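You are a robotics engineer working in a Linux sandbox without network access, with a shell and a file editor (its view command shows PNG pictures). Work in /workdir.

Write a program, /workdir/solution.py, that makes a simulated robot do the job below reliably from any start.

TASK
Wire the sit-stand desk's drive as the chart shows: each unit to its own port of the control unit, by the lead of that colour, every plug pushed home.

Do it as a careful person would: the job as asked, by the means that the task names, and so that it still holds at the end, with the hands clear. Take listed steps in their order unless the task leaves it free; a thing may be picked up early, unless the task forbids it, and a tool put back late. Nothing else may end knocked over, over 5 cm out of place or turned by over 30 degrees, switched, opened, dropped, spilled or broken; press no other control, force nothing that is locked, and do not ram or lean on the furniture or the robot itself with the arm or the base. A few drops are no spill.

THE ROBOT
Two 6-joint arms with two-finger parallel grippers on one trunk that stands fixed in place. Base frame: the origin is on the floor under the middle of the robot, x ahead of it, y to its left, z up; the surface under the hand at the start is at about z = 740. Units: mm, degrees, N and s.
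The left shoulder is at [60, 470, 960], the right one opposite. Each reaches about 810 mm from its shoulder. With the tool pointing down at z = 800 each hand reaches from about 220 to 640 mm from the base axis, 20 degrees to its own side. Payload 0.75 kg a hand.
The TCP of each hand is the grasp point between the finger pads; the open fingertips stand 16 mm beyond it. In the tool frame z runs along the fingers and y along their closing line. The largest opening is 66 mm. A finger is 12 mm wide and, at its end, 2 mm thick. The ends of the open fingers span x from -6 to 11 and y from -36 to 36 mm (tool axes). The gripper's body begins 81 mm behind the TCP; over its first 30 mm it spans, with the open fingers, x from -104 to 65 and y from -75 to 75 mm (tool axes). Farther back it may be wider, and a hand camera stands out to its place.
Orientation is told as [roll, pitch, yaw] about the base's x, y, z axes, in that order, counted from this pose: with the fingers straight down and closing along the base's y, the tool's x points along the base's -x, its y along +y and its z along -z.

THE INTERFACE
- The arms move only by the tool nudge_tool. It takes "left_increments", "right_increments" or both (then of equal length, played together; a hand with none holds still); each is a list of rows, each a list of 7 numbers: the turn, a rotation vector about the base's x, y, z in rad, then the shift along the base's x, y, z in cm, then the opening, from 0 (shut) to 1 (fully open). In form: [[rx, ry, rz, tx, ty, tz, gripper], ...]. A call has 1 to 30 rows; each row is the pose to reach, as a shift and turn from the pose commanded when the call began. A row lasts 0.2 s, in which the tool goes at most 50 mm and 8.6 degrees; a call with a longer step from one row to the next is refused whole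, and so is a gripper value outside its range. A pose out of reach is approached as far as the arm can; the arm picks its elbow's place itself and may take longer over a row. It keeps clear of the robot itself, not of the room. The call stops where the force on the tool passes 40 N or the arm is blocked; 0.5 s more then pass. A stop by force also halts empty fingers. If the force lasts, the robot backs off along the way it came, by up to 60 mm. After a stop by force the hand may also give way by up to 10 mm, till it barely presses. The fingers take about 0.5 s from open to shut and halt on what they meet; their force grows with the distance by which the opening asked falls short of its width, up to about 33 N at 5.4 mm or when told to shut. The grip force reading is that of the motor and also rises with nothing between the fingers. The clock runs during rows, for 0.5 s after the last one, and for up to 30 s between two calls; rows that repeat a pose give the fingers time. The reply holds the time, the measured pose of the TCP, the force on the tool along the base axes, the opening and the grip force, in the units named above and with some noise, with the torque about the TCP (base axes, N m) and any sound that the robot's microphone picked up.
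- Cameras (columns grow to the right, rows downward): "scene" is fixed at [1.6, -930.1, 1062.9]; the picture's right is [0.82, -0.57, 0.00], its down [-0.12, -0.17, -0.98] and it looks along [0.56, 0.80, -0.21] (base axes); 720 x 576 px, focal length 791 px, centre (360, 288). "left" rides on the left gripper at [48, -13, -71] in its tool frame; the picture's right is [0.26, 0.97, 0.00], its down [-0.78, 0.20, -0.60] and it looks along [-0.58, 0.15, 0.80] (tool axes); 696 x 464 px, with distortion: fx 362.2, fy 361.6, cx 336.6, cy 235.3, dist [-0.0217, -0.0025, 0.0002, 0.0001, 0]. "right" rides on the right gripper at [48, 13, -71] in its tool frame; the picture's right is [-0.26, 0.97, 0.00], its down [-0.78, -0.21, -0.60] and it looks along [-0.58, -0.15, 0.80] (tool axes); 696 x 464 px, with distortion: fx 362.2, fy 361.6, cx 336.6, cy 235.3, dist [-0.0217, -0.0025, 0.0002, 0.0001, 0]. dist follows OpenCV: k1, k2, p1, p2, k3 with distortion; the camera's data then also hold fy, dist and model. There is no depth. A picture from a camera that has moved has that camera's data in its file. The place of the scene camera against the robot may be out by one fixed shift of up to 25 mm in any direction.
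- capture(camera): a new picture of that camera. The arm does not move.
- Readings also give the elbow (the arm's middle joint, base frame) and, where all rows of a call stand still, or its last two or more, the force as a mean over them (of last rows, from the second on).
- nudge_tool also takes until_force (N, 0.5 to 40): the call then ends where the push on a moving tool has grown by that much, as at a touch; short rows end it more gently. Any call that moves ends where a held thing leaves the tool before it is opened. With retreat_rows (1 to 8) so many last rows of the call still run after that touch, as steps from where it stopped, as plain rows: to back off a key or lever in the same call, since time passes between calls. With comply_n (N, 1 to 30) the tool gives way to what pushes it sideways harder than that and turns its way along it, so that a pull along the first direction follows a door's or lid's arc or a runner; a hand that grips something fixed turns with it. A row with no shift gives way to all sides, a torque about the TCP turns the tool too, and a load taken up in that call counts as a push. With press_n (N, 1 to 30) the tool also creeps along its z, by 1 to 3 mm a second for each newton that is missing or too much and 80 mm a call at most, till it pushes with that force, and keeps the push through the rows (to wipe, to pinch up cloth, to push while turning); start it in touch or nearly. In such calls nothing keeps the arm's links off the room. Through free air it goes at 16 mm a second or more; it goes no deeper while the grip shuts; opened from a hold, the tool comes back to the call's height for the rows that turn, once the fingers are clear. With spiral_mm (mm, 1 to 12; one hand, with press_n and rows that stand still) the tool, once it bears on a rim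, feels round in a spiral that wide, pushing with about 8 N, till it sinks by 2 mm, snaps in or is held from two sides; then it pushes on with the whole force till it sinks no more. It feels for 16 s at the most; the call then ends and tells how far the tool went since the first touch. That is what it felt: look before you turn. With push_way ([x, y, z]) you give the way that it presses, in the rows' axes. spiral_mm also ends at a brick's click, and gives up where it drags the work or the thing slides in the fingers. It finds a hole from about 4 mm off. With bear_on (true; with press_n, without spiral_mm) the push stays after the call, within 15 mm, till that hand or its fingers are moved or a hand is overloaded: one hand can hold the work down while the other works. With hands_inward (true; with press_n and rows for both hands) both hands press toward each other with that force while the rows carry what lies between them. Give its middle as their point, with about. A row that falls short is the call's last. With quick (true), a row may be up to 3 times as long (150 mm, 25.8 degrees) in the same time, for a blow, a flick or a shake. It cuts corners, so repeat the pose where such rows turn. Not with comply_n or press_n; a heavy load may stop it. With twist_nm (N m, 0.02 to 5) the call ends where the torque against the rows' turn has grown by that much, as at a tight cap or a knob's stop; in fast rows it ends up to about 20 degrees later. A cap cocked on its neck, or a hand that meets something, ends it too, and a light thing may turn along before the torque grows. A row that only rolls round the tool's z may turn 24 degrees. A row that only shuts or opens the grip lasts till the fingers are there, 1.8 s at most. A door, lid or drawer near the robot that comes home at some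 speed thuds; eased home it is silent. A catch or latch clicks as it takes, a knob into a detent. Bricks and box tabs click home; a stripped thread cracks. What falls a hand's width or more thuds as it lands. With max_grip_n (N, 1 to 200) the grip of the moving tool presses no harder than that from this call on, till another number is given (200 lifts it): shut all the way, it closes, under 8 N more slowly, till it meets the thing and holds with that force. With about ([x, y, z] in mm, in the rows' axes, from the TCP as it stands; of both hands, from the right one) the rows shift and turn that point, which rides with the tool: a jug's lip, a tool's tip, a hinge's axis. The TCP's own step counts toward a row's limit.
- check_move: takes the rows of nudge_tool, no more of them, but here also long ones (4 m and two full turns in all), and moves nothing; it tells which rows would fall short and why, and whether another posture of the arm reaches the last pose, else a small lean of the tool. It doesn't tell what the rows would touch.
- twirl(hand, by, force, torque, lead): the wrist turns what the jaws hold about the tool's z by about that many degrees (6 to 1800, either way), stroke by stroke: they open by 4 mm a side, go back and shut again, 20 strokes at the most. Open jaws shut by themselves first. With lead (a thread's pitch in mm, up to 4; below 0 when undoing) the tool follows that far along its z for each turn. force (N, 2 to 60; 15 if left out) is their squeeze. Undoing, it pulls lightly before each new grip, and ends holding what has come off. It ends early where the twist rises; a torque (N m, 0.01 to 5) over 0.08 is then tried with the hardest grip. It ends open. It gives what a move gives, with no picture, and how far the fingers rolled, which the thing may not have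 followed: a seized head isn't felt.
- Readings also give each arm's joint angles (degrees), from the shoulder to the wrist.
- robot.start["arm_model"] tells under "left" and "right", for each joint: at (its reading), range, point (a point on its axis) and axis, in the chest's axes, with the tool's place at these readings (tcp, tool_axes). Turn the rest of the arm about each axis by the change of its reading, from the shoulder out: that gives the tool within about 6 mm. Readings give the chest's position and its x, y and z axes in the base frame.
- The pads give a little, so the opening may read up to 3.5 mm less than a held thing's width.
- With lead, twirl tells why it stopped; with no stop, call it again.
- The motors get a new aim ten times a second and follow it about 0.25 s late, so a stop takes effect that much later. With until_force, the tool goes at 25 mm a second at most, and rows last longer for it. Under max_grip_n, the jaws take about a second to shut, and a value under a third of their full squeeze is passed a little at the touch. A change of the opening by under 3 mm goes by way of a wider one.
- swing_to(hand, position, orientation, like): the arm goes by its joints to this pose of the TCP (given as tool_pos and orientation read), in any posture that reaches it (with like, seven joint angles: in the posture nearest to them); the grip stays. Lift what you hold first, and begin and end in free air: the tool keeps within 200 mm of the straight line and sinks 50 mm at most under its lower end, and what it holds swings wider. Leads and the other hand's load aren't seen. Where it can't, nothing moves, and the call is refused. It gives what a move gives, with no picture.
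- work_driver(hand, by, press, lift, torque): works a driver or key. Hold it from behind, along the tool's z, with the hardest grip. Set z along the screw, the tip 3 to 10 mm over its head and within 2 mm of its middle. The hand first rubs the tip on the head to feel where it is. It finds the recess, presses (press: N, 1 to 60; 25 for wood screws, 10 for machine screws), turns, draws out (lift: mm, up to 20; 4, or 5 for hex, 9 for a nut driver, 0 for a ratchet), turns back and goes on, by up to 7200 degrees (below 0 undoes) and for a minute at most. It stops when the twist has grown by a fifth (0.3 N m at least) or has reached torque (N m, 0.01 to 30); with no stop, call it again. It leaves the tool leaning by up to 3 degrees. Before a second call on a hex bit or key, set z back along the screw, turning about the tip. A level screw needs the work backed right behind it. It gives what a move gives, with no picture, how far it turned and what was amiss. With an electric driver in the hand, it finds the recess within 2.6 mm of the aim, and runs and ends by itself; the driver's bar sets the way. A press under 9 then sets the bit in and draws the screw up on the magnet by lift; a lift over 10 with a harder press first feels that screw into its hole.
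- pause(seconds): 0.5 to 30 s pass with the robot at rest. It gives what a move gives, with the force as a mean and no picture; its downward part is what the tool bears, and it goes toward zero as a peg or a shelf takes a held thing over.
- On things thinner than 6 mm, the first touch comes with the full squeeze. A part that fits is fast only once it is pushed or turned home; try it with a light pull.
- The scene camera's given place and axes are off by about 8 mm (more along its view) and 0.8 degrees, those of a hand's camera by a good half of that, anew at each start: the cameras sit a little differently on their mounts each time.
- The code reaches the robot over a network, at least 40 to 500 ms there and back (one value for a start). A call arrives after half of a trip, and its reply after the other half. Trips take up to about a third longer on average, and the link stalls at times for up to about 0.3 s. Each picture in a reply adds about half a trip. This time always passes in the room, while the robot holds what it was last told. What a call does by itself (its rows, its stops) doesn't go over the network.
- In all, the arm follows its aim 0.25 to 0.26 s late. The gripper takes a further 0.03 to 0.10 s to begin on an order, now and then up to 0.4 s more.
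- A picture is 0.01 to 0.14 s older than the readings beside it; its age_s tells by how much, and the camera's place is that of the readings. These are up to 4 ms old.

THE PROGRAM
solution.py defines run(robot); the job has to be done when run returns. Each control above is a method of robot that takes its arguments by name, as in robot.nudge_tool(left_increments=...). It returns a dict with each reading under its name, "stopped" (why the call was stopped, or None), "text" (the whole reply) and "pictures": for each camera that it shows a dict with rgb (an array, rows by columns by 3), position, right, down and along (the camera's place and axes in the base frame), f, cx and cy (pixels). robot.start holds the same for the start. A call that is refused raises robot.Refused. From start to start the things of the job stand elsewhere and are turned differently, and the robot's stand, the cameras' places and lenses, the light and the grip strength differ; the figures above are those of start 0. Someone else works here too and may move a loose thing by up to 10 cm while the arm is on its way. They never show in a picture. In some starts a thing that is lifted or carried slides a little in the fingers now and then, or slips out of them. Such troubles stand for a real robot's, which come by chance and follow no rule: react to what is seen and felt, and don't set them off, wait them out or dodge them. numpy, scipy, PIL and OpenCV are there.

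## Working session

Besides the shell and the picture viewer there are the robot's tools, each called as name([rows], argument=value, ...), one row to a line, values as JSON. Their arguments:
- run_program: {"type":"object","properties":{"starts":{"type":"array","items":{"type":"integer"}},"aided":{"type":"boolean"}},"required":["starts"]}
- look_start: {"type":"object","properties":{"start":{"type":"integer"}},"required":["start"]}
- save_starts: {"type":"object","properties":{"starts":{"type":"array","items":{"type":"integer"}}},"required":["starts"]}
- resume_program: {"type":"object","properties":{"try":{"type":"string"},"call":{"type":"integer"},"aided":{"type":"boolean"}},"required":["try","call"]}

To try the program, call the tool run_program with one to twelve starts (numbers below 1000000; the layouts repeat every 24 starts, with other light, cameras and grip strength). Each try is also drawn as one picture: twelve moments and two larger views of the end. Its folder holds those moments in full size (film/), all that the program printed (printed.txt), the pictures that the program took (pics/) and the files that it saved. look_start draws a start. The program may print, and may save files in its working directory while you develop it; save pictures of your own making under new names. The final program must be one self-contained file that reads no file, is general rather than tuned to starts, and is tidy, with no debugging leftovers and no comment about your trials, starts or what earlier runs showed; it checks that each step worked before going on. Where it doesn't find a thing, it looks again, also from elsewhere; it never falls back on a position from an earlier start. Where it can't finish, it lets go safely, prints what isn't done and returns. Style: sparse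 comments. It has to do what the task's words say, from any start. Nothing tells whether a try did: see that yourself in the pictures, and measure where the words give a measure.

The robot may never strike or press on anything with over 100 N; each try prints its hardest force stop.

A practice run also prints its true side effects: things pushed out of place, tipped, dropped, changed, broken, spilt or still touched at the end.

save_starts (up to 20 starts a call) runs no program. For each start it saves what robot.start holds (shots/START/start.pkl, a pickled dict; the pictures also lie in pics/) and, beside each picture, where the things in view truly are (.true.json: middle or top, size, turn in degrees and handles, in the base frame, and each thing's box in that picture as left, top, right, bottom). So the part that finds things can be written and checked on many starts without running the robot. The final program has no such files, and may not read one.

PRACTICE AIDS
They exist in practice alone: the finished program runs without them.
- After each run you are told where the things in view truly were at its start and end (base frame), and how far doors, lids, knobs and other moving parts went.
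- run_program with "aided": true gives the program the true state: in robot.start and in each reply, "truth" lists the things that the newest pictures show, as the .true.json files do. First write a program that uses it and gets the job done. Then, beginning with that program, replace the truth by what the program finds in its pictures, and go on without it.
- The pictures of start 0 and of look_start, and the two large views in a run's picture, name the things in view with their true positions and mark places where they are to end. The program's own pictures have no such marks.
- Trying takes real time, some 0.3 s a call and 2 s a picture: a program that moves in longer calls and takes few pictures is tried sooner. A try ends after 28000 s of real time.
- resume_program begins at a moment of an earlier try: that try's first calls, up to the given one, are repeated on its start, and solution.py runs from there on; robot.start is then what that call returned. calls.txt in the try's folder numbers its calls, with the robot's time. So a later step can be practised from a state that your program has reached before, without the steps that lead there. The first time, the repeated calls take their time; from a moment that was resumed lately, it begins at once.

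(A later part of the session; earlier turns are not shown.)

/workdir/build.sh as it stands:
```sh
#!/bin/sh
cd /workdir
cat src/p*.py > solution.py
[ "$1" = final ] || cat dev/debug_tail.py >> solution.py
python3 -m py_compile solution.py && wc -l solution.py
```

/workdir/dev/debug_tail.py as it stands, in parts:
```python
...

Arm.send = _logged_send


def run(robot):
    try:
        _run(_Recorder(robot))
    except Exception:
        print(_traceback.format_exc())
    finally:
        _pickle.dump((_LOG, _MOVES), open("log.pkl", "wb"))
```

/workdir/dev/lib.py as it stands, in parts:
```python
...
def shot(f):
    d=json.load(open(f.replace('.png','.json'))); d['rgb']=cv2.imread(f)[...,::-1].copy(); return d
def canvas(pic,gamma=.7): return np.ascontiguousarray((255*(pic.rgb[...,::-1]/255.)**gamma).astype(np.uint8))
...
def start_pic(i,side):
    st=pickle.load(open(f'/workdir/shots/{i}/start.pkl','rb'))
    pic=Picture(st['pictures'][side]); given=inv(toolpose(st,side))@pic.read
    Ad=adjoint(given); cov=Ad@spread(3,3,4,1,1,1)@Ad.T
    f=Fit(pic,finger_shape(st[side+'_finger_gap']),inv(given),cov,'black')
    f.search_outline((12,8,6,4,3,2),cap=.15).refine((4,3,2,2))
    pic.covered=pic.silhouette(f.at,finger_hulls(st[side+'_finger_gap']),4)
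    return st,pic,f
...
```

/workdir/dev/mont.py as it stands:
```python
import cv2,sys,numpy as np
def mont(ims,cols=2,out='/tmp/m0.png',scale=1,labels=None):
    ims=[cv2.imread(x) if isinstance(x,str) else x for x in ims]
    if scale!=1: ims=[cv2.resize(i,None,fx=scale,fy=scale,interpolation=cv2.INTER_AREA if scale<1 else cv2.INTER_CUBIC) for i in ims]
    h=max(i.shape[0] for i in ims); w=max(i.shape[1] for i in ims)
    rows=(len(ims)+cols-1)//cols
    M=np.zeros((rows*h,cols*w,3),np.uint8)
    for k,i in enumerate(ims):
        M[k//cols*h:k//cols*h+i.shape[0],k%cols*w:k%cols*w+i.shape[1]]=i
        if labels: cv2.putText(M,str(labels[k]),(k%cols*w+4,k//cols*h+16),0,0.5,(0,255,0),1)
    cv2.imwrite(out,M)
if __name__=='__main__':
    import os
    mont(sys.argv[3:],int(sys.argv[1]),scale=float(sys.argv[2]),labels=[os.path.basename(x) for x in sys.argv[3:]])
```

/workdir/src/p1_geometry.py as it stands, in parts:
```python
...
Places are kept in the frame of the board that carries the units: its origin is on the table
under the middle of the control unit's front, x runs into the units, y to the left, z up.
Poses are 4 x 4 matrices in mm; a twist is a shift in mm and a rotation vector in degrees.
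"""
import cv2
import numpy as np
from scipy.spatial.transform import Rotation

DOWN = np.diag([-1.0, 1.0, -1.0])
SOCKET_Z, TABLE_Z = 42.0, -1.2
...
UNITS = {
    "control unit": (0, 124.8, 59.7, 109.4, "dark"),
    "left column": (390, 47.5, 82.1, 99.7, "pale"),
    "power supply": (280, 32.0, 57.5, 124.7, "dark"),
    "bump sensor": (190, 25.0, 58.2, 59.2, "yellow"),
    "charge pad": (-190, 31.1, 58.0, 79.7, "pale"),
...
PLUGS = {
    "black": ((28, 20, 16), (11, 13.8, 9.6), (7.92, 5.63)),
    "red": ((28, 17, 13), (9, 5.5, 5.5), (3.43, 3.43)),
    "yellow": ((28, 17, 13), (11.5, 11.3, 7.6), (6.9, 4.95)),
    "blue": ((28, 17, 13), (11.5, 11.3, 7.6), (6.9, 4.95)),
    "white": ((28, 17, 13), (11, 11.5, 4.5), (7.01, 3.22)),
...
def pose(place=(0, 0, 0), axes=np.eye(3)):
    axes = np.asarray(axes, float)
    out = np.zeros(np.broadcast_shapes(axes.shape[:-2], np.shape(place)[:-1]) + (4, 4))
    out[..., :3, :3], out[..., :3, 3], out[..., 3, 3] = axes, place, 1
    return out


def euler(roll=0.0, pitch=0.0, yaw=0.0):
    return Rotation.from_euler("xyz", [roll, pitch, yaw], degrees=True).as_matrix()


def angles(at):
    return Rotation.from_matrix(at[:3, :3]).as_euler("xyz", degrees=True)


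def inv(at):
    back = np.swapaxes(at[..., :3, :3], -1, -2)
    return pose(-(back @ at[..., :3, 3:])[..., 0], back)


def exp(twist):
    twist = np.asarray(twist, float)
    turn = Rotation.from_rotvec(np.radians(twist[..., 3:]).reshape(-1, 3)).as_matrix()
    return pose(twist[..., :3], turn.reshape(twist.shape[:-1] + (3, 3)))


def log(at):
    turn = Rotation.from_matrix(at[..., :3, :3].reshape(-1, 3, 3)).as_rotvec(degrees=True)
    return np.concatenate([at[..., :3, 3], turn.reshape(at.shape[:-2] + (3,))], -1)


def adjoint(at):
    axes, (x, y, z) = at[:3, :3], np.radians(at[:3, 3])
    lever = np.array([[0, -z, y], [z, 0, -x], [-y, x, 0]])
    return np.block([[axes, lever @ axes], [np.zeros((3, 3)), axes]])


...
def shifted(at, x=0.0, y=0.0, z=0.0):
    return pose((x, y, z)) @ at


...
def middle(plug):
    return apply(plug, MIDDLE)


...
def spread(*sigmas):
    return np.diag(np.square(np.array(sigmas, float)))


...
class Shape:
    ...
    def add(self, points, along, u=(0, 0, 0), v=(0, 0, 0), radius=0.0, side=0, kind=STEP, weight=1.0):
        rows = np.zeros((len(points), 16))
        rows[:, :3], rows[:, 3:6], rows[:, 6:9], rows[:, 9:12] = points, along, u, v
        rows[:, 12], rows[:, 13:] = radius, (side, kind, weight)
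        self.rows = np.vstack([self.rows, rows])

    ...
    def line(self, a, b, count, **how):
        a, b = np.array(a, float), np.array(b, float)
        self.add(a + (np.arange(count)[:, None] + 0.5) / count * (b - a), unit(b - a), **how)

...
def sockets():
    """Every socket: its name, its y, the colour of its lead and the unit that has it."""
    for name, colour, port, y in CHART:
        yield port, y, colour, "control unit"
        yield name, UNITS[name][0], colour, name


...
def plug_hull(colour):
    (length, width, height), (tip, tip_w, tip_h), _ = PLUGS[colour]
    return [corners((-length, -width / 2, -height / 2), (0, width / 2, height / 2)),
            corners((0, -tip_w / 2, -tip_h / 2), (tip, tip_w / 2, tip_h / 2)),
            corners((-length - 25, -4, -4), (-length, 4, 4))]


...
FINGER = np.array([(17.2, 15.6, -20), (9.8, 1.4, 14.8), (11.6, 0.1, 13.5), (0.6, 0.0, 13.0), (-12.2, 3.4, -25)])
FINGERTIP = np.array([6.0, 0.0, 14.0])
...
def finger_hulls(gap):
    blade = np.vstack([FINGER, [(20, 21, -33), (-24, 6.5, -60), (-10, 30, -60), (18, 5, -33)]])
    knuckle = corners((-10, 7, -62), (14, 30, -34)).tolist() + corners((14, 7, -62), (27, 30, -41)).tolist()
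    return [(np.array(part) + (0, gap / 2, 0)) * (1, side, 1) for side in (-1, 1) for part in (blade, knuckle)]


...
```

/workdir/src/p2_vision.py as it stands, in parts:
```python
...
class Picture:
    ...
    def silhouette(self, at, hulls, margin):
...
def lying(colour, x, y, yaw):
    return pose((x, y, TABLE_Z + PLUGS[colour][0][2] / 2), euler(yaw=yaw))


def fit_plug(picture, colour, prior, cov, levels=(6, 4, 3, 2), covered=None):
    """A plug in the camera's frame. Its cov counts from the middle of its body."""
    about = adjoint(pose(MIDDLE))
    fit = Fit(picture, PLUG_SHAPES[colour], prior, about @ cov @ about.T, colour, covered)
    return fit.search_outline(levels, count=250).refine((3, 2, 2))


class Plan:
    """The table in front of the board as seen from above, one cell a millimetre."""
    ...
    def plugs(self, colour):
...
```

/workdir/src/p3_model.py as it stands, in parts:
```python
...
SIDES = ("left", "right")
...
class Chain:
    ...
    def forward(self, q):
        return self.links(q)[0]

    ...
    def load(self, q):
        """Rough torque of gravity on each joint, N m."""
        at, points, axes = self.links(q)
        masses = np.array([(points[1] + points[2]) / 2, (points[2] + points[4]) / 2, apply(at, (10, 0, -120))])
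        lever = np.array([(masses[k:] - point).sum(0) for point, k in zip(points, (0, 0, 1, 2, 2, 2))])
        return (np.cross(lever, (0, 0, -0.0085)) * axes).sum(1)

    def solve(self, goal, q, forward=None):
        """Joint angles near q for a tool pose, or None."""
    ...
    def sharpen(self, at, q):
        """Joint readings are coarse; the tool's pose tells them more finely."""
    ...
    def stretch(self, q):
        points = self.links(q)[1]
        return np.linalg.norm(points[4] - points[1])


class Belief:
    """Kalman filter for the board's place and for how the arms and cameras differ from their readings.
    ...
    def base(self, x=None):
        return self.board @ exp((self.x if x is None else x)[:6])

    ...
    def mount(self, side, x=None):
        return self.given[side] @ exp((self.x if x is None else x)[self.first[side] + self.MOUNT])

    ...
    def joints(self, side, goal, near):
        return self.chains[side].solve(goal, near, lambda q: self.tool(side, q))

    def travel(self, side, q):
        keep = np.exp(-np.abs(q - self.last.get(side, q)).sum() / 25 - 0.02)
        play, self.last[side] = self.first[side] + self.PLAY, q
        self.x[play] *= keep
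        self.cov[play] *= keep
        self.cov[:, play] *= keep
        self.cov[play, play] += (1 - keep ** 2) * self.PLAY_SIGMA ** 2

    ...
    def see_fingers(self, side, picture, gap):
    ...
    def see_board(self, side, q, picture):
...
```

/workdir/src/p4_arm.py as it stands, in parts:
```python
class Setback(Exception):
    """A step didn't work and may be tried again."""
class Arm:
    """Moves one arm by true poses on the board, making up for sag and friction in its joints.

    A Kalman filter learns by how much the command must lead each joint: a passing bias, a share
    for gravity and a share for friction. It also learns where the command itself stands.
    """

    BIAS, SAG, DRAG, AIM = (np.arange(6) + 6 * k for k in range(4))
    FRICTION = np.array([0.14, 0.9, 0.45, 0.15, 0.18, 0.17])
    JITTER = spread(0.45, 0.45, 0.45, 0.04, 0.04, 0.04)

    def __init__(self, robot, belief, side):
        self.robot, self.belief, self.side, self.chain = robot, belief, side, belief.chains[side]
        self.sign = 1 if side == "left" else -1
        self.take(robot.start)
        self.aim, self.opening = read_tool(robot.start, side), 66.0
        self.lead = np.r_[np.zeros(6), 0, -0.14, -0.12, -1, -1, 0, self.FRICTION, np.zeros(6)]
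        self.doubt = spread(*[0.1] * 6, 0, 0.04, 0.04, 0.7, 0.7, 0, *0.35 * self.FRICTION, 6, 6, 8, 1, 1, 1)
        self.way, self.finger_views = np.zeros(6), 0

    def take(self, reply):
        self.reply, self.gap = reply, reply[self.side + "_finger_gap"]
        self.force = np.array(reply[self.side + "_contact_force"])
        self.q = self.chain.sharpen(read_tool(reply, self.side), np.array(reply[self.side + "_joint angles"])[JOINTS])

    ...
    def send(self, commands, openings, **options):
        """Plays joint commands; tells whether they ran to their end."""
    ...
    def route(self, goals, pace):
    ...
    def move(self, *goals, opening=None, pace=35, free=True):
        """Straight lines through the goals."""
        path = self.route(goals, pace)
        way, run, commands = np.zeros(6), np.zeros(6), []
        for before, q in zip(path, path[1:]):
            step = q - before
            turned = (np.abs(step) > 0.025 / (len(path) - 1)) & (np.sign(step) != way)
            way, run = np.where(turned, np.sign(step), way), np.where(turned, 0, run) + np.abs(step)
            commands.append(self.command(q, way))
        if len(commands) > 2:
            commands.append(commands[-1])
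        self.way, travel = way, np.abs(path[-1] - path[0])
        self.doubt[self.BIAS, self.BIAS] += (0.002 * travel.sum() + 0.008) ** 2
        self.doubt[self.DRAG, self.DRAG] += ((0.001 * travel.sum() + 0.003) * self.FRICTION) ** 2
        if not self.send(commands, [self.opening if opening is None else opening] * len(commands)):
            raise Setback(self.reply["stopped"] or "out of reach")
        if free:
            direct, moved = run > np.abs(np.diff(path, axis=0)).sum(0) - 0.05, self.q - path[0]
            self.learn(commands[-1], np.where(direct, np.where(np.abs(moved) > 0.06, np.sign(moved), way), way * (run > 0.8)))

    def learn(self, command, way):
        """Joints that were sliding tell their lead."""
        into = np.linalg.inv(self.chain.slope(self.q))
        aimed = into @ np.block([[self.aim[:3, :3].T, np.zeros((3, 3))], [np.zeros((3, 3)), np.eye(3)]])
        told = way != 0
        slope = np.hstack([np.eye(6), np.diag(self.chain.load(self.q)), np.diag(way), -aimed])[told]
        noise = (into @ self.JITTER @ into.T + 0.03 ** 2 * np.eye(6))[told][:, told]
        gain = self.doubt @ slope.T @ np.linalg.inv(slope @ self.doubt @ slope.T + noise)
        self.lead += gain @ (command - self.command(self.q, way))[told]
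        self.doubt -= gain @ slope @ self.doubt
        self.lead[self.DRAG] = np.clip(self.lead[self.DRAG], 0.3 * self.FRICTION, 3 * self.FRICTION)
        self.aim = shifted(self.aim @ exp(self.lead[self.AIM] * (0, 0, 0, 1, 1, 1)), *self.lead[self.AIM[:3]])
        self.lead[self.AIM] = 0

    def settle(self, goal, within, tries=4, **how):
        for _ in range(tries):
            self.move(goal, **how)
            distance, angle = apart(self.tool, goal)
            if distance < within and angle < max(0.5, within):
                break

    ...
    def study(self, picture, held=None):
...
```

```bash
cd /workdir && grep -n "pic \|====\|check\|seat" runs/011_start2/printed.txt | awk -F: '{print $2}' | grep -A0 "pic\|====" | tr '\n' ' ' | sed 's/  */ /g'; python3 - <<'EOF'
exec(open('/workdir/dev/lib.py').read())
fs=sorted(f for f in glob.glob('runs/011_start2/pics/*.png') if not os.path.basename(f).startswith('000'))
print(len(fs))
ims=[]
for k in (9,11,44,46):
    im=canvas(Picture(shot(fs[k-1])))
    ims.append(cv2.resize(im[130:400,170:520],None,fx=2.2,fy=2.2,interpolation=cv2.INTER_CUBIC))
mont(ims,2)
EOF
```

```text
 [pic 1] call 3 left [pic 2] call 5 left [pic 3] call 7 left [pic 4] call 10 right [pic 5] call 12 right [pic 6] call 14 right ==== black 60 left 25 [pic 7] call 16 left [pic 8] call 20 left [pic 9] call 26 left -- [pic 10] call 30 left -- [pic 11] call 35 left -- [pic 12] call 40 left [pic 13] call 44 left -- ==== red 100 left 15 [pic 14] call 46 left [pic 15] call 50 left [pic 16] call 56 left -- [pic 17] call 60 left -- [pic 18] call 65 left -- [pic 19] call 79 left [pic 20] call 83 left -- ==== yellow 190 left 15 [pic 21] call 85 left [pic 22] call 89 left [pic 23] call 95 left -- [pic 24] call 99 left -- [pic 25] call 104 left -- [pic 26] call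 109 left [pic 27] call 113 left -- ==== blue -280 right 12 [pic 28] call 116 right [pic 29] call 120 right [pic 30] call 126 right -- [pic 31] call 130 right -- [pic 32] call 135 right -- [pic 33] call 140 right [pic 34] call 144 right -- ==== black -390 right 8 [pic 35] call 146 right [pic 36] call 150 right [pic 37] call 156 right -- [pic 38] call 160 right -- [pic 39] call 165 right -- [pic 40] call 170 right [pic 41] call 174 right -- ==== white -20 right 20 [pic 42] call 176 right [pic 43] call 180 right [pic 44] call 186 right -- [pic 45] call 190 right -- [pic 46] call 195 right -- [pic 47] call 207 right [pic 48] call 211 right 48
```

View /tmp/m0.png

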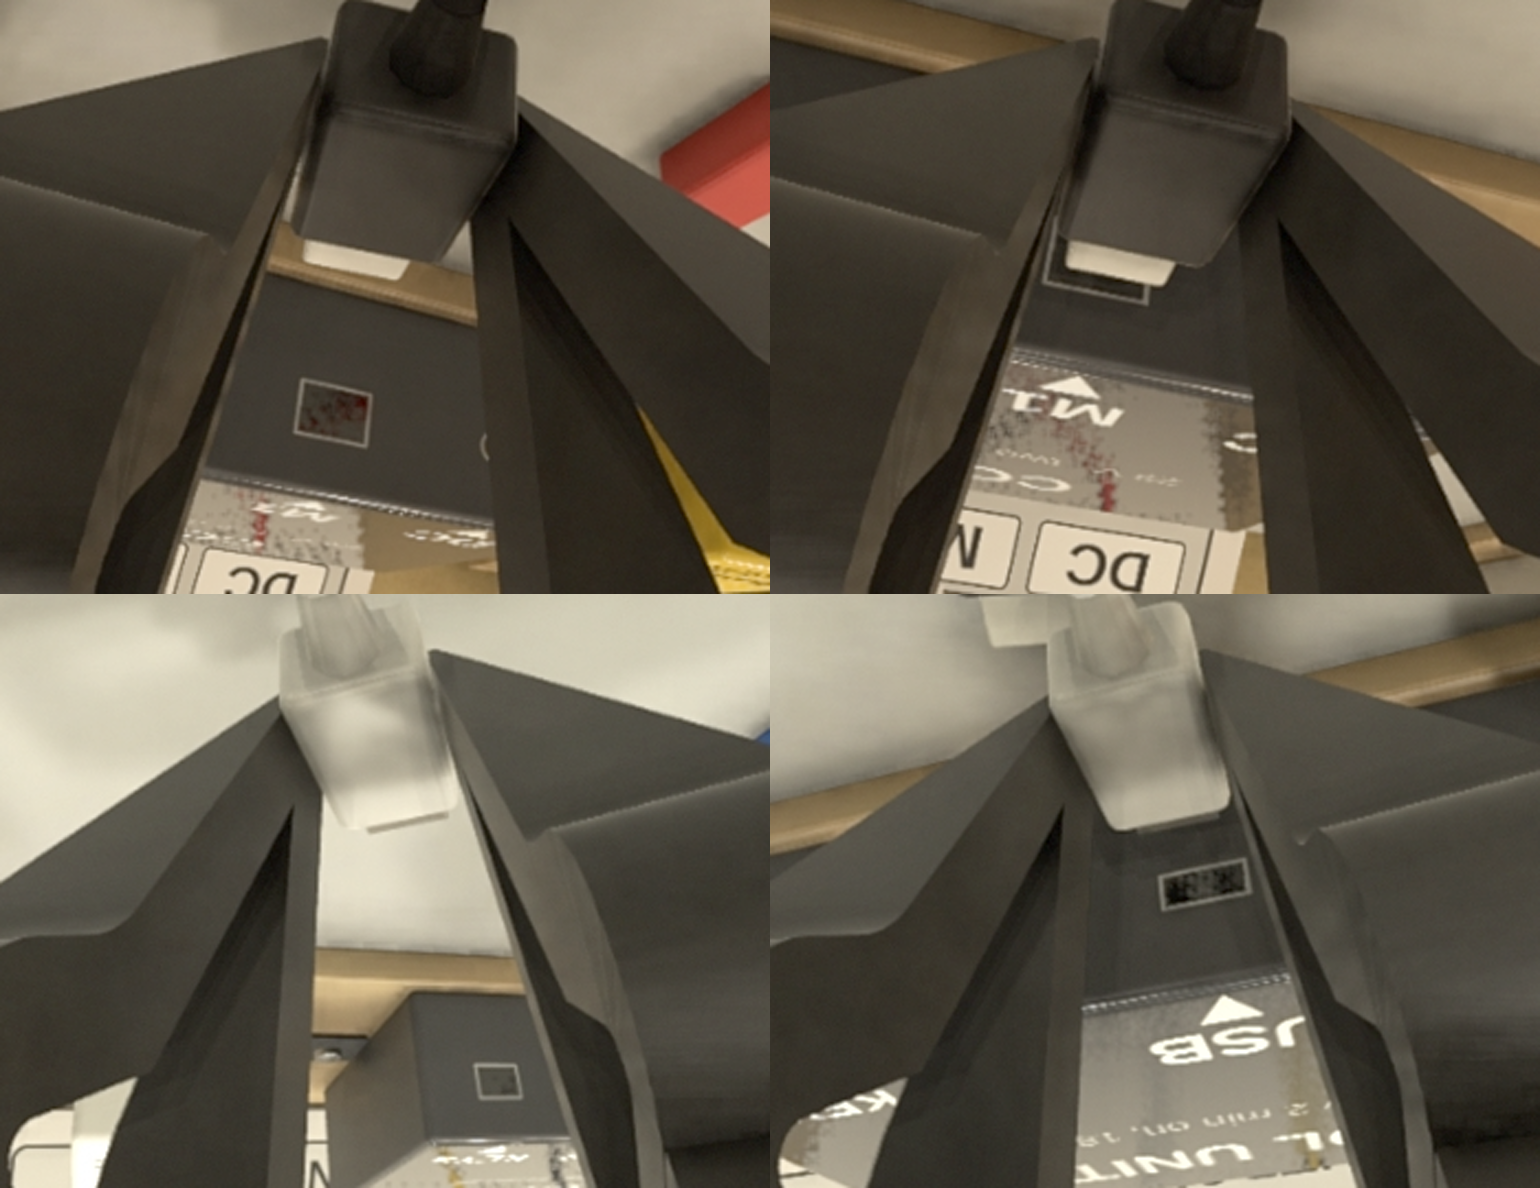

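```bash
cd /workdir && cat > dev/layouts.py <<'EOF'
exec(open('/workdir/dev/lib.py').read())
ims=[]
COL=dict(motor=(0,0,0),red=(0,0,255),yellow=(0,190,220),blue=(255,0,0),white=(160,160,160))
for i in range(24):
    things={}
    for f in glob.glob(f'shots/{i}/pics/*.true.json'):
        d=json.load(open(f)); d=d if isinstance(d,list) else d.get('things',d)
        for t in d:
            things[(t['name'],tuple(t.get('middle',t.get('top'))))]=t
    if i==0: print(list(things.values())[:3], set(k[0] for k in things))
    boards=pickle.load(open('/tmp/boards.pkl','rb')) if i==0 else boards
    if i==0: print(type(boards), list(boards.items())[:1] if isinstance(boards,dict) else boards[:1])
    break
EOF
python3 dev/layouts.py
```

```text
Traceback (most recent call last):
  File "/workdir/dev/layouts.py", line 9, in <module>
    things[(t['name'],tuple(t.get('middle',t.get('top'))))]=t
                      ~~~~~^^^^^^^^^^^^^^^^^^^^^^^^^^^^^^
TypeError: 'NoneType' object is not iterable
```

```bash
cd /workdir && python3 - <<'EOF'
import json,glob,pickle
d=json.load(open(glob.glob('shots/2/pics/*scene*.true.json')[0]))
for t in (d if isinstance(d,list) else d['things'])[:30]: print(str(t)[:170])
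b=pickle.load(open('/tmp/boards.pkl','rb')); print(type(b), str(b)[:400])
EOF
```

```text
{'name': 'motor lead', 'centre': [293.0, 188.0, 742.0], 'corners': [[248.0, 367.0, 742.0], [299.0, 6.0, 742.0], [426.0, 11.0, 748.0], [368.0, 396.0, 748.0]], 'top_z': 748
{'name': 'motor lead plug', 'centre': [390.0, 400.0, 748.0], 'size': [20.0, 16.0, 49.0], 'yaw': -81.0, 'tilt': 90, 'foot_top_z': [740.0, 756.0], 'box': [279, 272, 306, 28
{'name': 'motor lead plug', 'centre': [449.0, 14.0, 748.0], 'size': [20.0, 16.0, 49.0], 'yaw': -81.0, 'tilt': 90, 'foot_top_z': [740.0, 756.0], 'box': [354, 333, 390, 349
{'name': 'red lead', 'centre': [354.0, 227.0, 743.0], 'corners': [[340.0, 353.0, 742.0], [346.0, 102.0, 742.0], [436.0, 90.0, 746.0], [432.0, 367.0, 746.0]], 'top_z': 746
{'name': 'red lead plug', 'centre': [454.0, 368.0, 746.0], 'size': [17.0, 13.0, 48.0], 'yaw': -87.0, 'tilt': 90, 'foot_top_z': [740.0, 753.0], 'box': [316, 276, 341, 285]
{'name': 'red lead plug', 'centre': [457.0, 89.0, 746.0], 'size': [17.0, 13.0, 48.0], 'yaw': -92.0, 'tilt': 90, 'foot_top_z': [740.0, 753.0], 'box': [349, 319, 381, 331]}
{'name': 'yellow lead', 'centre': [365.0, 214.0, 743.0], 'corners': [[346.0, 284.0, 742.0], [373.0, 142.0, 742.0], [429.0, 141.0, 746.0], [399.0, 301.0, 746.0]], 'top_z':
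{'name': 'yellow lead plug', 'centre': [423.0, 302.0, 746.0], 'size': [17.0, 13.0, 51.0], 'yaw': -87.0, 'tilt': 90, 'foot_top_z': [740.0, 753.0], 'box': [304, 285, 333, 2
{'name': 'yellow lead plug', 'centre': [452.0, 145.0, 746.0], 'size': [17.0, 13.0, 51.0], 'yaw': -80.0, 'tilt': 90, 'foot_top_z': [740.0, 753.0], 'box': [338, 309, 370, 3
{'name': 'motor lead', 'centre': [301.0, -197.0, 742.0], 'corners': [[235.0, -368.0, 741.0], [348.0, -414.0, 748.0], [458.0, -41.0, 748.0], [331.0, -16.0, 742.0]], 'top_z
{'name': 'motor lead plug', 'centre': [370.0, -421.0, 748.0], 'size': [20.0, 16.0, 49.0], 'yaw': -106.0, 'tilt': 90, 'foot_top_z': [740.0, 756.0], 'box': [374, 514, 439, 
{'name': 'motor lead plug', 'centre': [480.0, -47.0, 748.0], 'size': [20.0, 16.0, 49.0], 'yaw': -106.0, 'tilt': 90, 'foot_top_z': [740.0, 756.0], 'box': [387, 346, 425, 3
{'name': 'blue lead', 'centre': [305.0, -221.0, 743.0], 'corners': [[276.0, -347.0, 742.0], [367.0, -368.0, 746.0], [398.0, -89.0, 746.0], [309.0, -89.0, 742.0]], 'top_z'
{'name': 'blue lead plug', 'centre': [390.0, -371.0, 746.0], 'size': [17.0, 13.0, 51.0], 'yaw': -96.0, 'tilt': 90, 'foot_top_z': [740.0, 753.0], 'box': [382, 482, 444, 50
{'name': 'blue lead plug', 'centre': [421.0, -92.0, 746.0], 'size': [17.0, 13.0, 51.0], 'yaw': -97.0, 'tilt': 90, 'foot_top_z': [740.0, 753.0], 'box': [349, 364, 392, 379
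{'name': 'white lead', 'centre': [358.0, -298.0, 743.0], 'corners': [[309.0, -252.0, 742.0], [416.0, -365.0, 743.0], [446.0, -363.0, 746.0], [367.0, -212.0, 746.0]], 'top
<class 'dict'> {(0, 'left'): (array([[-2.50791788e-01,  9.67853037e-01,  1.90781846e-02,
        -2.53231472e+02],
       [ 7.82150744e-01,  1.90981197e-01,  5.93098977e-01,
        -4.44315137e+01],
       [ 5.70389072e-01,  1.63666369e-01, -8.04903489e-01,
         3.47441219e+02],
       [ 0.00000000e+00,  0.00000000e+00,  0.00000000e+00,
         1.00000000e+00]]), 0.8979617884525886, 637), (0, 'right'): (ar
```

```bash
cd /workdir && cat > dev/layouts.py <<'EOF'
exec(open('/workdir/dev/lib.py').read())
ims=[]
COL=dict(motor=(0,0,0),red=(0,0,255),yellow=(0,190,220),blue=(255,0,0),white=(150,150,150))
for i in range(24):
    things={}
    for f in glob.glob(f'shots/{i}/pics/*.true.json'):
        d=json.load(open(f)); d=d if isinstance(d,list) else d['things']
        for t in d: things[(t['name'],tuple(t.get('centre',())))]=t
    if i==0: print(set(k[0] for k in things)); print([t for t in things.values() if t['name']=='control unit'])
    cu=[t for t in things.values() if t['name']=='control unit']
    o=np.array(cu[0]['centre'][:2])-(55,0) if cu else None
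    if o is None:
        st=pickle.load(open(f'shots/{i}/start.pkl','rb')); b=Belief(st)
        class R: start=st
        for s in SIDES: Arm(R,b,s).study(Picture(st['pictures'][s]))
        o=b.base()[:2,3]
    im=np.full((190,520,3),245,np.uint8); P=lambda p:(int(260-(p[1])/2),int(30-(p[0])/2))
    for y,h,*_ in UNITS.values(): cv2.rectangle(im,P((50,y+h)),P((0,y-h)),(200,200,200),-1)
    for n,y,c,_ in sockets(): cv2.circle(im,P((4,y)),4,COL[c if c!='black' else 'motor'],-1)
    for t in things.values():
        c=COL.get(t['name'].split()[0])
        if t['name'].endswith('lead'): cv2.polylines(im,[np.array([P(np.array(p[:2])-o) for p in t['corners']])],False,c,1) if 0 else None
        if t['name'].endswith('lead plug'):
            p=np.array(t['centre'][:2])-o; a=np.radians(t['yaw']+90); d=np.array([np.cos(a),np.sin(a)])
            cv2.line(im,P(p-12*d),P(p+20*d),c,7); cv2.line(im,P(p-60*d),P(p),c,1)
    cv2.line(im,P((-275,600)),P((-275,-600)),(0,150,0),1); cv2.putText(im,'%d  %d,%d'%(i,*o),(2,186),0,.45,(0,100,0),1); cv2.rectangle(im,(0,0),(519,189),(0,0,0),1)
    ims.append(im)
mont(ims,3)
EOF
python3 dev/layouts.py
```

```text
{'white lead', 'red lead plug', 'blue lead', 'red lead', 'motor lead plug', 'blue lead plug', 'yellow lead', 'motor lead', 'yellow lead plug'}
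[]
```

View /tmp/m0.png

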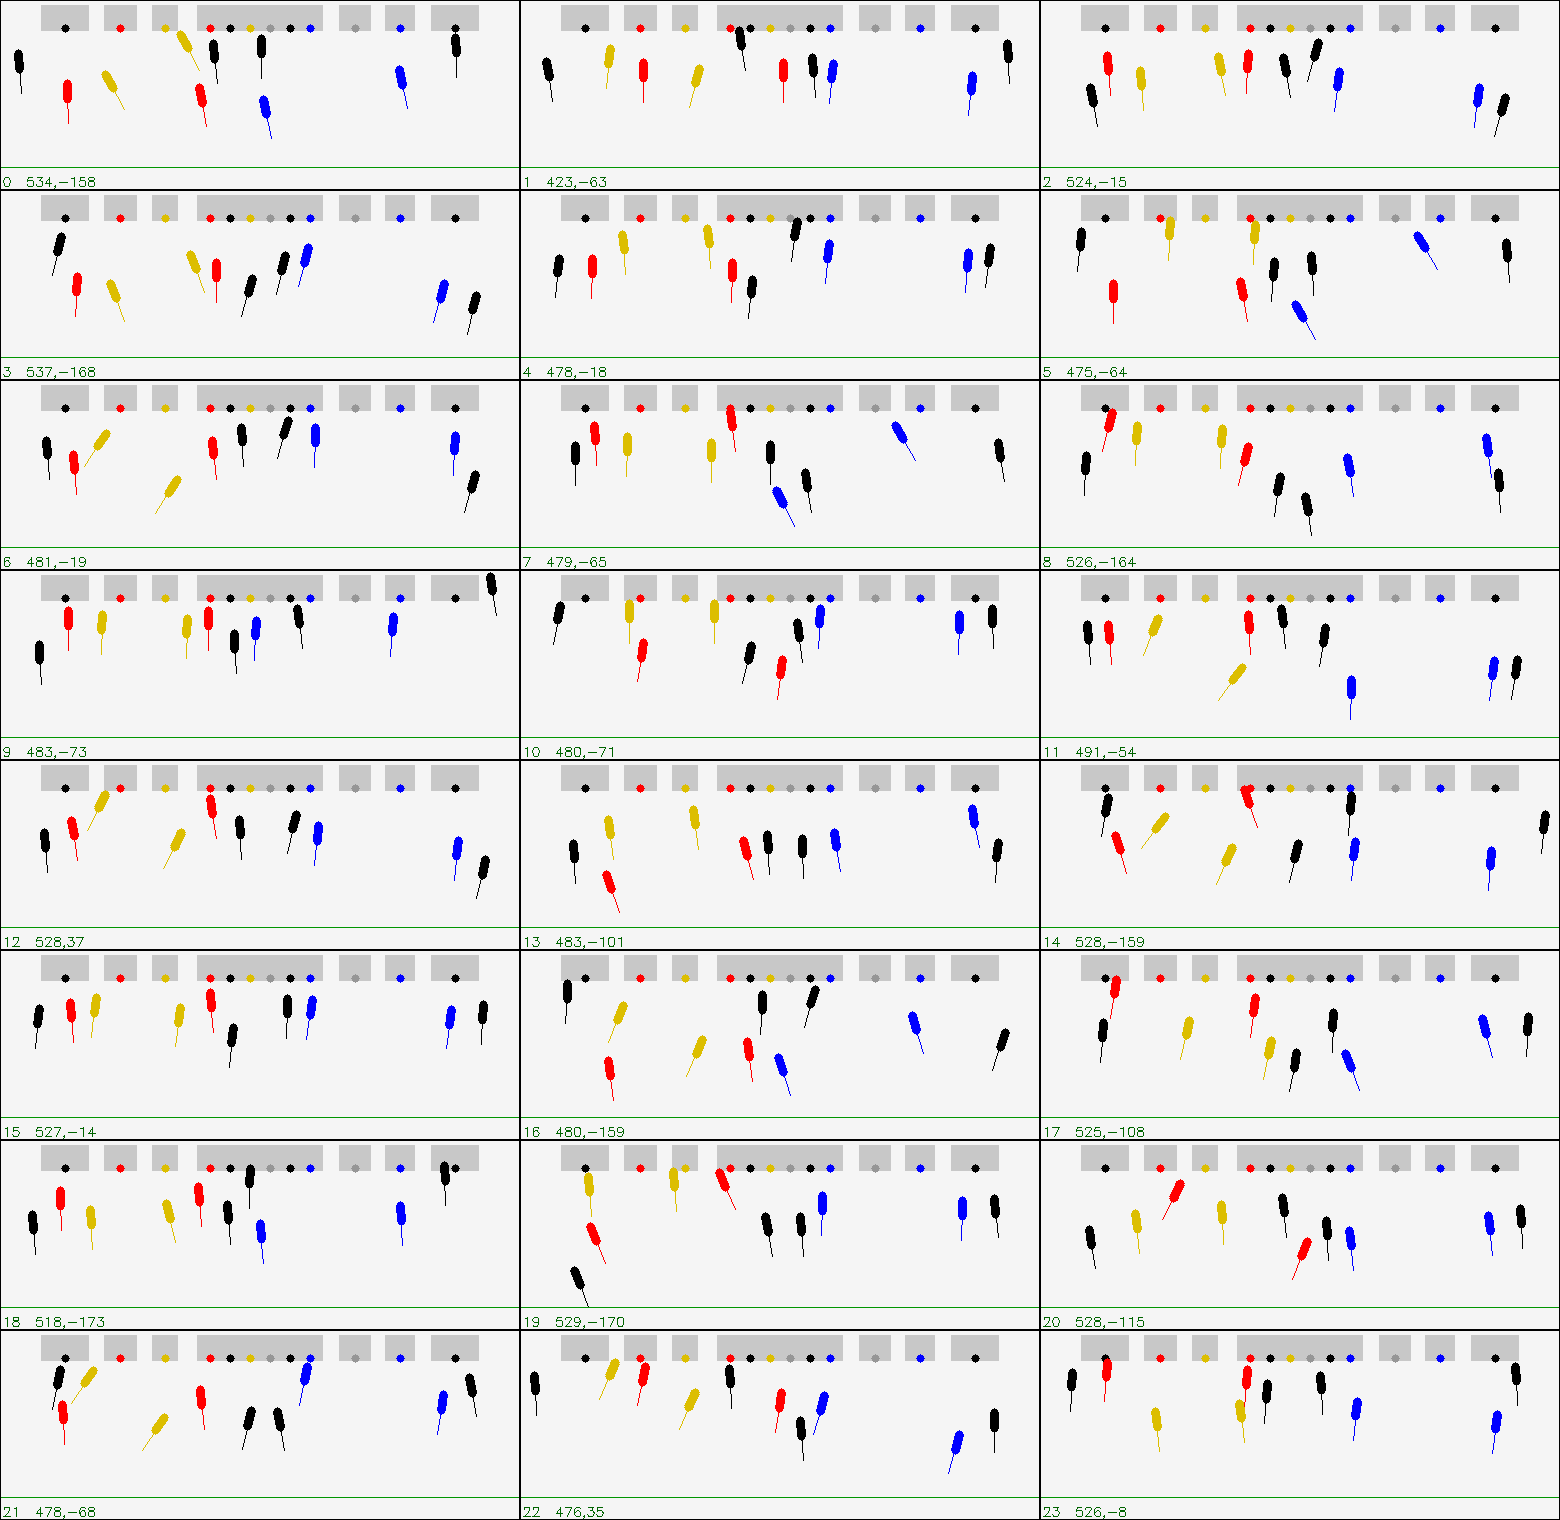

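```bash
cd /workdir && python3 - <<'EOF'
import pickle
LOG,M=pickle.load(open('runs/011_start2/log.pkl','rb'))
print({k:v for k,v in LOG[75][2].items() if k not in('text',) and not k.startswith('right')})
EOF
python3 - <<'EOF'
s=open('/workdir/src/p4_arm.py').read()
a=s.index('    def settle(self'); 
s=s[:a]+'''    def push(self, goal, held, force):
        """Goes to the goal and bends the joints so that they push along the held plug's axis."""
        q = self.route([goal], 50)[-1]
        slope = adjoint(inv(held)) @ self.chain.slope(q)
        self.way = np.clip(15 * np.linalg.solve(slope, np.eye(6)[0]), -1, 1)
        command = self.command(q, self.way) + force * slope[0] * 3.283 / self.STIFFNESS
        before = self.chain.solve(self.aim, self.q)
        return self.send([(before + command) / 2, command, command], [self.opening] * 3)

    def grip(self, opening):
        hold = self.chain.solve(self.aim, self.q)
        self.send([hold] * 3, [opening] * 3)

    def look(self, plugs=(), held=None):
        """A picture with the camera's true place. Plugs on the board and in the hand are masked."""
        picture = Picture(self.robot.capture(camera=self.side)["pictures"][self.side])
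        self.q = self.chain.sharpen(picture.read @ inv(self.belief.given[self.side]), self.q)
        return self.study(picture, plugs, held)

    def study(self, picture, plugs=(), held=None):
        if self.gap > 60 and self.finger_views < 3:
            self.finger_views += self.belief.see_fingers(self.side, picture, self.gap)
        tool = inv(self.belief.mount(self.side))
        picture.fingers = picture.silhouette(tool, finger_hulls(self.gap), 4)
        picture.covered = picture.fingers.copy()
        for colour, at in [(colour, inv(self.tool) @ at) for colour, at in plugs] + [held] * bool(held):
            picture.covered |= picture.silhouette(tool @ at, plug_hull(colour), 5)
        picture.board = self.belief.see_board(self.side, self.q, picture)
        return picture
'''
s=s.replace('''    JITTER =''','''    STIFFNESS = np.array([90, 125, 160, 80, 90, 12])
    JITTER =''')
s=s.replace('''        self.force = np.array(reply[self.side + "_contact_force"])
''','''        self.force, self.snapped = np.array(reply[self.side + "_contact_force"]), "snap" in reply["text"]
''')
s=s.replace('''*0.35 * self.FRICTION, 6''','''*0.25 * self.FRICTION, 6''').replace('''((0.001 * travel.sum() + 0.003) * self.FRICTION) ** 2''','''((0.0003 * travel.sum() + 0.002) * self.FRICTION) ** 2''').replace("0.3 * self.FRICTION, 3 * self.FRICTION","0.5 * self.FRICTION, 2 * self.FRICTION")
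open('/workdir/src/p4_arm.py','w').write(s)
EOF
cat > src/p5_job.py <<'EOF'


def grip_on(colour, lean):
    """The tool in the frame of a plug that it holds, its fingers leaning forward."""
    axes = euler(pitch=-lean) @ DOWN
    lowest = min((axes @ (point - FINGERTIP))[2] for point in FINGER[1:4])
    return pose(np.array([-16, 0, 1.8 - PLUGS[colour][0][2] / 2 - lowest]) - axes @ FINGERTIP, axes)


def level(colour, plug):
    return lying(colour, *plug[:2, 3], angles(plug)[2])


class End:
    """One end of a lead: where it is to go and where it was last seen."""

    def __init__(self, name, y, colour, owner):
        self.name, self.colour, self.inner = name, colour, name != owner
        self.socket = pose((0, y, SOCKET_Z))
        self.at, self.home, self.failures = None, False, 0


class Job:
    def __init__(self, robot):
        self.robot, self.belief = robot, Belief(robot.start)
        self.arms = {side: Arm(robot, self.belief, side) for side in SIDES}
        self.ends = [End(*socket) for socket in sockets()]
        self.parked, self.surveys = set(), 0
        for side, arm in self.arms.items():
            arm.study(Picture(robot.start["pictures"][side]))

    def loose(self, colour=None):
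        return [end for end in self.ends if not end.home and colour in (None, end.colour)]

    def look(self, arm, held=None):
        return arm.look([(end.colour, end.socket) for end in self.ends if end.home], held)

    def park(self, arm):
        goal = inv(self.belief.base()) @ pose((340, 400 * arm.sign, 1000), DOWN)
        arm.move(shifted(arm.tool, z=max(0, 150 - arm.tool[2, 3])), goal, pace=45)
        self.parked.add(arm.side)

    def use(self, arm):
        for other in self.arms.values():
            if other is not arm and other.side not in self.parked:
                self.park(other)
        self.parked.discard(arm.side)

    def survey(self):
        back, seen = max(-215, 270 - self.belief.base()[0, 3]), []
        for arm in sorted(self.arms.values(), key=lambda arm: arm.side in self.parked):
            self.use(arm)
            for y in (np.arange(85, 500, 170) + (0, -60, 50)[self.surveys % 3]) * arm.sign:
                view = pose((back, y, 235), euler(pitch=np.degrees((back + 215) / 300)) @ DOWN)
                arm.move(shifted(arm.tool, z=max(0, 130 - arm.tool[2, 3])), view, opening=66, pace=45)
                plan = Plan(self.look(arm))
                for colour in {end.colour for end in self.loose()}:
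                    seen += [(fit.share * rating, colour, at) for at, fit, rating in plan.plugs(colour)
                             if fit.share > 0.5 and rating > 1.3]
        self.surveys += 1
        for colour in PLUGS:
            found = []
            for _, _, at in sorted((s for s in seen if s[1] == colour), key=lambda s: -s[0]):
                if all(np.linalg.norm(middle(at) - middle(other)) > 15 for other in found):
                    found.append(at)
            self.assign(self.loose(colour), found[:len(self.loose(colour))])

    def assign(self, ends, found):
        def cost(end, at):
            if end.at is None or end.colour != "black":
                return ((at[1, 3] - end.socket[1, 3]) / 30) ** 2
            distance = np.linalg.norm(middle(at) - middle(end.at))
            return min(distance, 25) + 0.1 * distance

        costs = np.array([[cost(end, at) for at in found] for end in ends]).reshape(len(ends), len(found))
        for i, j in zip(*linear_sum_assignment(costs)):
            ends[i].at = found[j]
            print("  ", ends[i].name, ends[i].colour, found[j][:3, 3], angles(found[j]))

    def next_end(self):
        """The end to do now, so that plugs that are home cover the loose ones least."""
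        todo = [end for end in self.loose() if end.at is not None and end.failures < 5]

        def harm(first, later):
            x, y = middle(later.at)[:2]
            aside = abs(y - first.socket[1, 3])
            cover = np.interp(x, (-190, -120, -70), (0, 0.25, 1)) * np.interp(aside, (30, 60), (1, 0))
            outward = abs(first.socket[1, 3]) > abs(later.socket[1, 3])
            usual = first.inner if first.inner != later.inner else outward == first.inner
            same_side = first.socket[1, 3] * later.socket[1, 3] > 0
            mates = same_side and first.colour == later.colour
            return cover + (not usual) * (0.5 if mates else 0.04 * same_side) + 0.3 * (first.failures > later.failures)

        harms = {(a, b): harm(a, b) for a in todo for b in todo if a is not b}

        @functools.cache
        def best(rest):
            options = [(sum(harms[a, b] for b in rest if b is not a) + best(tuple(b for b in rest if b is not a))[0], a)
                       for a in rest]
            return min(options, key=lambda option: option[0], default=(0, None))

        return best(tuple(todo))[1]

    def ease(self, arm, goal):
        """How comfortably the arm takes that pose; below 0 it can't."""
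        x, y = (self.belief.base() @ goal)[:2, 3] - arm.chain.points[0, :2]
        bearing = -np.degrees(np.arctan2(y, x))
        q = self.belief.joints(arm.side, goal, np.array([bearing, 30, 90, 0, 55, bearing]))
        if q is None or abs(q[3]) > 100:
            return -1
        return min((598 - arm.chain.stretch(q)) / 35, (q[4] - 4) / 16, (165 - abs(q[5])) / 20, 1)

    def choose(self, end):
        options = []
        for arm in self.arms.values():
            for lean in (9, 12, 15, 20, 25, 30, 35, 40):
                grip = grip_on(end.colour, lean)
                ease = min(self.ease(arm, at @ grip) for at in (end.at, shifted(end.socket, 5)))
                if ease > 0:
                    options.append((ease - abs(lean - 15) / 30, arm.side, lean))
        if not options:
            raise Setback("out of reach")
        _, side, lean = max(options)
        return self.arms[side], lean

    def follow(self, picture, end, reach):
        cov = spread(reach, reach, 0.7, 1.5, 1.5, 2 * reach)
        fit = fit_plug(picture, end.colour, inv(picture.camera) @ level(end.colour, end.at), cov, (9, 6, 4, 3, 2))
        print("follow", round(fit.share, 2), log(inv(level(end.colour, end.at)) @ picture.camera @ fit.at))
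        if fit.share < 0.5:
            raise Setback("the plug isn't where it was")
        end.at = picture.camera @ fit.at

    def pick(self, arm, end, lean):
        width, grip = PLUGS[end.colour][0][1], grip_on(end.colour, lean)

        def over(height):
            return shifted(level(end.colour, end.at) @ grip, z=height)

        arm.move(shifted(arm.tool, z=max(0, 130 - arm.tool[2, 3])), over(130), over(100), opening=66)
        near = [(np.linalg.norm(middle(at) - middle(end.at)), at) for at, fit, rating in Plan(self.look(arm)).plugs(end.colour)
                if fit.share > 0.5 and rating > 1.2]
        distance, at = min(near, key=lambda option: option[0], default=(999, None))
        print("found", distance)
        if distance > (25 if end.colour == "black" else 120):
            raise Setback("the plug isn't where it was")
        end.at = at
        arm.move(over(80), over(55))
        self.follow(self.look(arm), end, 2)
        arm.move(over(35), opening=width + 12)
        arm.move(over(26))
        arm.move(over(18))
        self.follow(self.look(arm), end, 1.5)
        for height in (9, 4, 0):
            arm.move(over(height), pace=5)
        self.look(arm)
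        held = inv(arm.tool) @ end.at
        arm.grip(0)
        print("gap", arm.gap, "held", log(grip @ held))
        if not width - 3 < arm.gap < width + 0.5:
            raise Setback("missed the plug")
        held = inv(grip) @ exp(log(grip @ held) * (1, 0, 1, 0, 1, 0))
        self.look(arm, (end.colour, held))
        arm.move(shifted(arm.tool, min(0, -70 - end.at[0, 3]) * 0.3, z=10), pace=5)
        return held

    def check(self, arm, end, held):
        picture = self.look(arm, (end.colour, held))
        tool = inv(self.belief.mount(arm.side))
        near = picture.silhouette(tool, finger_hulls(arm.gap)[2 * (arm.sign < 0):][:2], 1)
        fit = fit_plug(picture, end.colour, tool @ held, spread(0.7, 0.4, 0.7, 0.5, 1, 0.6), covered=near)
        print("check", round(fit.share, 2), log(inv(tool @ held) @ fit.at))
        return inv(tool) @ fit.at if fit.share > 0.45 else held

    def insert(self, arm, end, first):
        tip, held = PLUGS[end.colour][1][0], first

        def at(x, z=0.0):
            return shifted(end.socket, x, z=z) @ inv(held)

        def miss():
            return log(inv(end.socket) @ arm.tool @ held)

        plug = arm.tool @ held
        arm.move(shifted(arm.tool, min(0, -70 - plug[0, 3]), z=55), at(-tip - 60, 20), at(-tip - 50, 5), at(-tip - 42), pace=20)
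        for attempt in range(4):
            for x in (-36, -30):
                arm.move(at(-tip + x), pace=7)
            held = self.check(arm, end, first)
            for x in (-25, -20, -16, -12):
                arm.move(at(-tip + x), pace=7)
            held = self.check(arm, end, first)
            for x in (-8, -5, -2):
                arm.move(at(-tip + x), pace=7)
                print(x, miss(), arm.force)
            force = 0
            for _ in range(20):
                depth = miss()[0]
                ran = arm.push(at(min(depth + 2.2, 2.5)), held, force)
                print("push", force, miss(), arm.force, arm.chain.solve(arm.aim, arm.q) - arm.command(arm.q, arm.way))
                if arm.snapped or not ran:
                    break
                force += 3 * (miss()[0] - depth < 1.0)
                if force > (27 if miss()[0] > -tip + 3 else 9):
                    break
            done = arm.snapped
            self.look(arm, (end.colour, held))
            if done:
                arm.push(arm.tool, held, 0)
                return
            print("NO SNAP")
            arm.move(shifted(arm.tool, -15), at(-tip - 44), pace=4, free=False)
        raise Setback("the plug won't go in")

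    def connect(self, end):
        arm, lean = self.choose(end)
        print("====", end.name, end.colour, arm.side, lean)
        self.use(arm)
        try:
            self.insert(arm, end, self.pick(arm, end, lean))
            end.home = True
        finally:
            arm.grip(PLUGS[end.colour][0][1] + 9)
            arm.move(shifted(arm.tool, -8, z=30), pace=10, free=False)
            arm.move(shifted(arm.tool, -8, z=30), opening=66)
        picture = arm.look()
        fit = fit_plug(picture, end.colour, inv(picture.camera) @ end.socket, spread(3, 1, 1, 2, 2, 2))
        print("seat", fit.share, log(inv(end.socket) @ picture.camera @ fit.at))


def run(robot):
    job = Job(robot)
    job.survey()
    while end := job.next_end():
        try:
            job.connect(end)
        except Setback as trouble:
            print("trouble", trouble)
            end.failures += 3
            job.survey()
    print("not done:", [end.name for end in job.loose()])
EOF
sed -i 's/^import cv2$/import functools\n\nimport cv2/; s/^from scipy.spatial.transform import Rotation/from scipy.optimize import linear_sum_assignment\n&/' src/p1_geometry.py
python3 - <<'EOF'
s=open('/workdir/dev/debug_tail.py').read()
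s=s.replace('''Arm.send = _logged_send
''','''Arm.send = _logged_send
_study, _PICS = Arm.study, []


def _logged_study(self, picture, plugs=(), held=None):
    before = self.tool
    _study(self, picture, plugs, held)
    _PICS.append(dict(n=sum(l[0] == "capture" for l in _LOG), call=len(_LOG) - 1, side=self.side, q=self.q, camera=picture.camera, mount=self.belief.mount(self.side),
                      gap=self.gap, held=held, plugs=list(plugs), jump=log(inv(before) @ self.tool), board=picture.board and (picture.board.share, picture.board.count)))
    if not picture.board or np.abs(_PICS[-1]["jump"][:3]).max() > 1:
        print("   board", _PICS[-1]["board"], _PICS[-1]["jump"])
    return picture


Arm.study = _logged_study
''').replace("(_LOG, _MOVES), open","(_LOG, _MOVES, _PICS), open")
open('/workdir/dev/debug_tail.py','w').write(s)
EOF
./build.sh
```

```text
{'stopped': None, 'clock': 102.3, 'left_tool_pos': [519.7, 89.4, 791.9], 'left_orientation': [-0.2, -12.6, 2.5], 'left_contact_force': [-23.7, 18.5, 6.3], 'left_ft_torque': [-0.22, -0.2, 0.07], 'left_finger_gap': 16.1, 'left_grip_force': 21.6, 'left_joint angles': [42.5, 55.2, 0.0, 53.4, -9.8, 62.7, 48.8], 'left_elbow': [267.3, 280.7, 1084.3], "left joints allow a turn about the tool's z of": [220.0, -120.0], 'chest position': [-0.5, 0.1, 960.0], 'chest axes': [[1.0, 0.0, 0.0003], [0.0, 1.0, -0.0001], [-0.0003, 0.0001, 1.0]], 'heard': 'snap', 'stops so far': '1, the hardest at 40 N', 'pictures': {}}
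1203 solution.py
```

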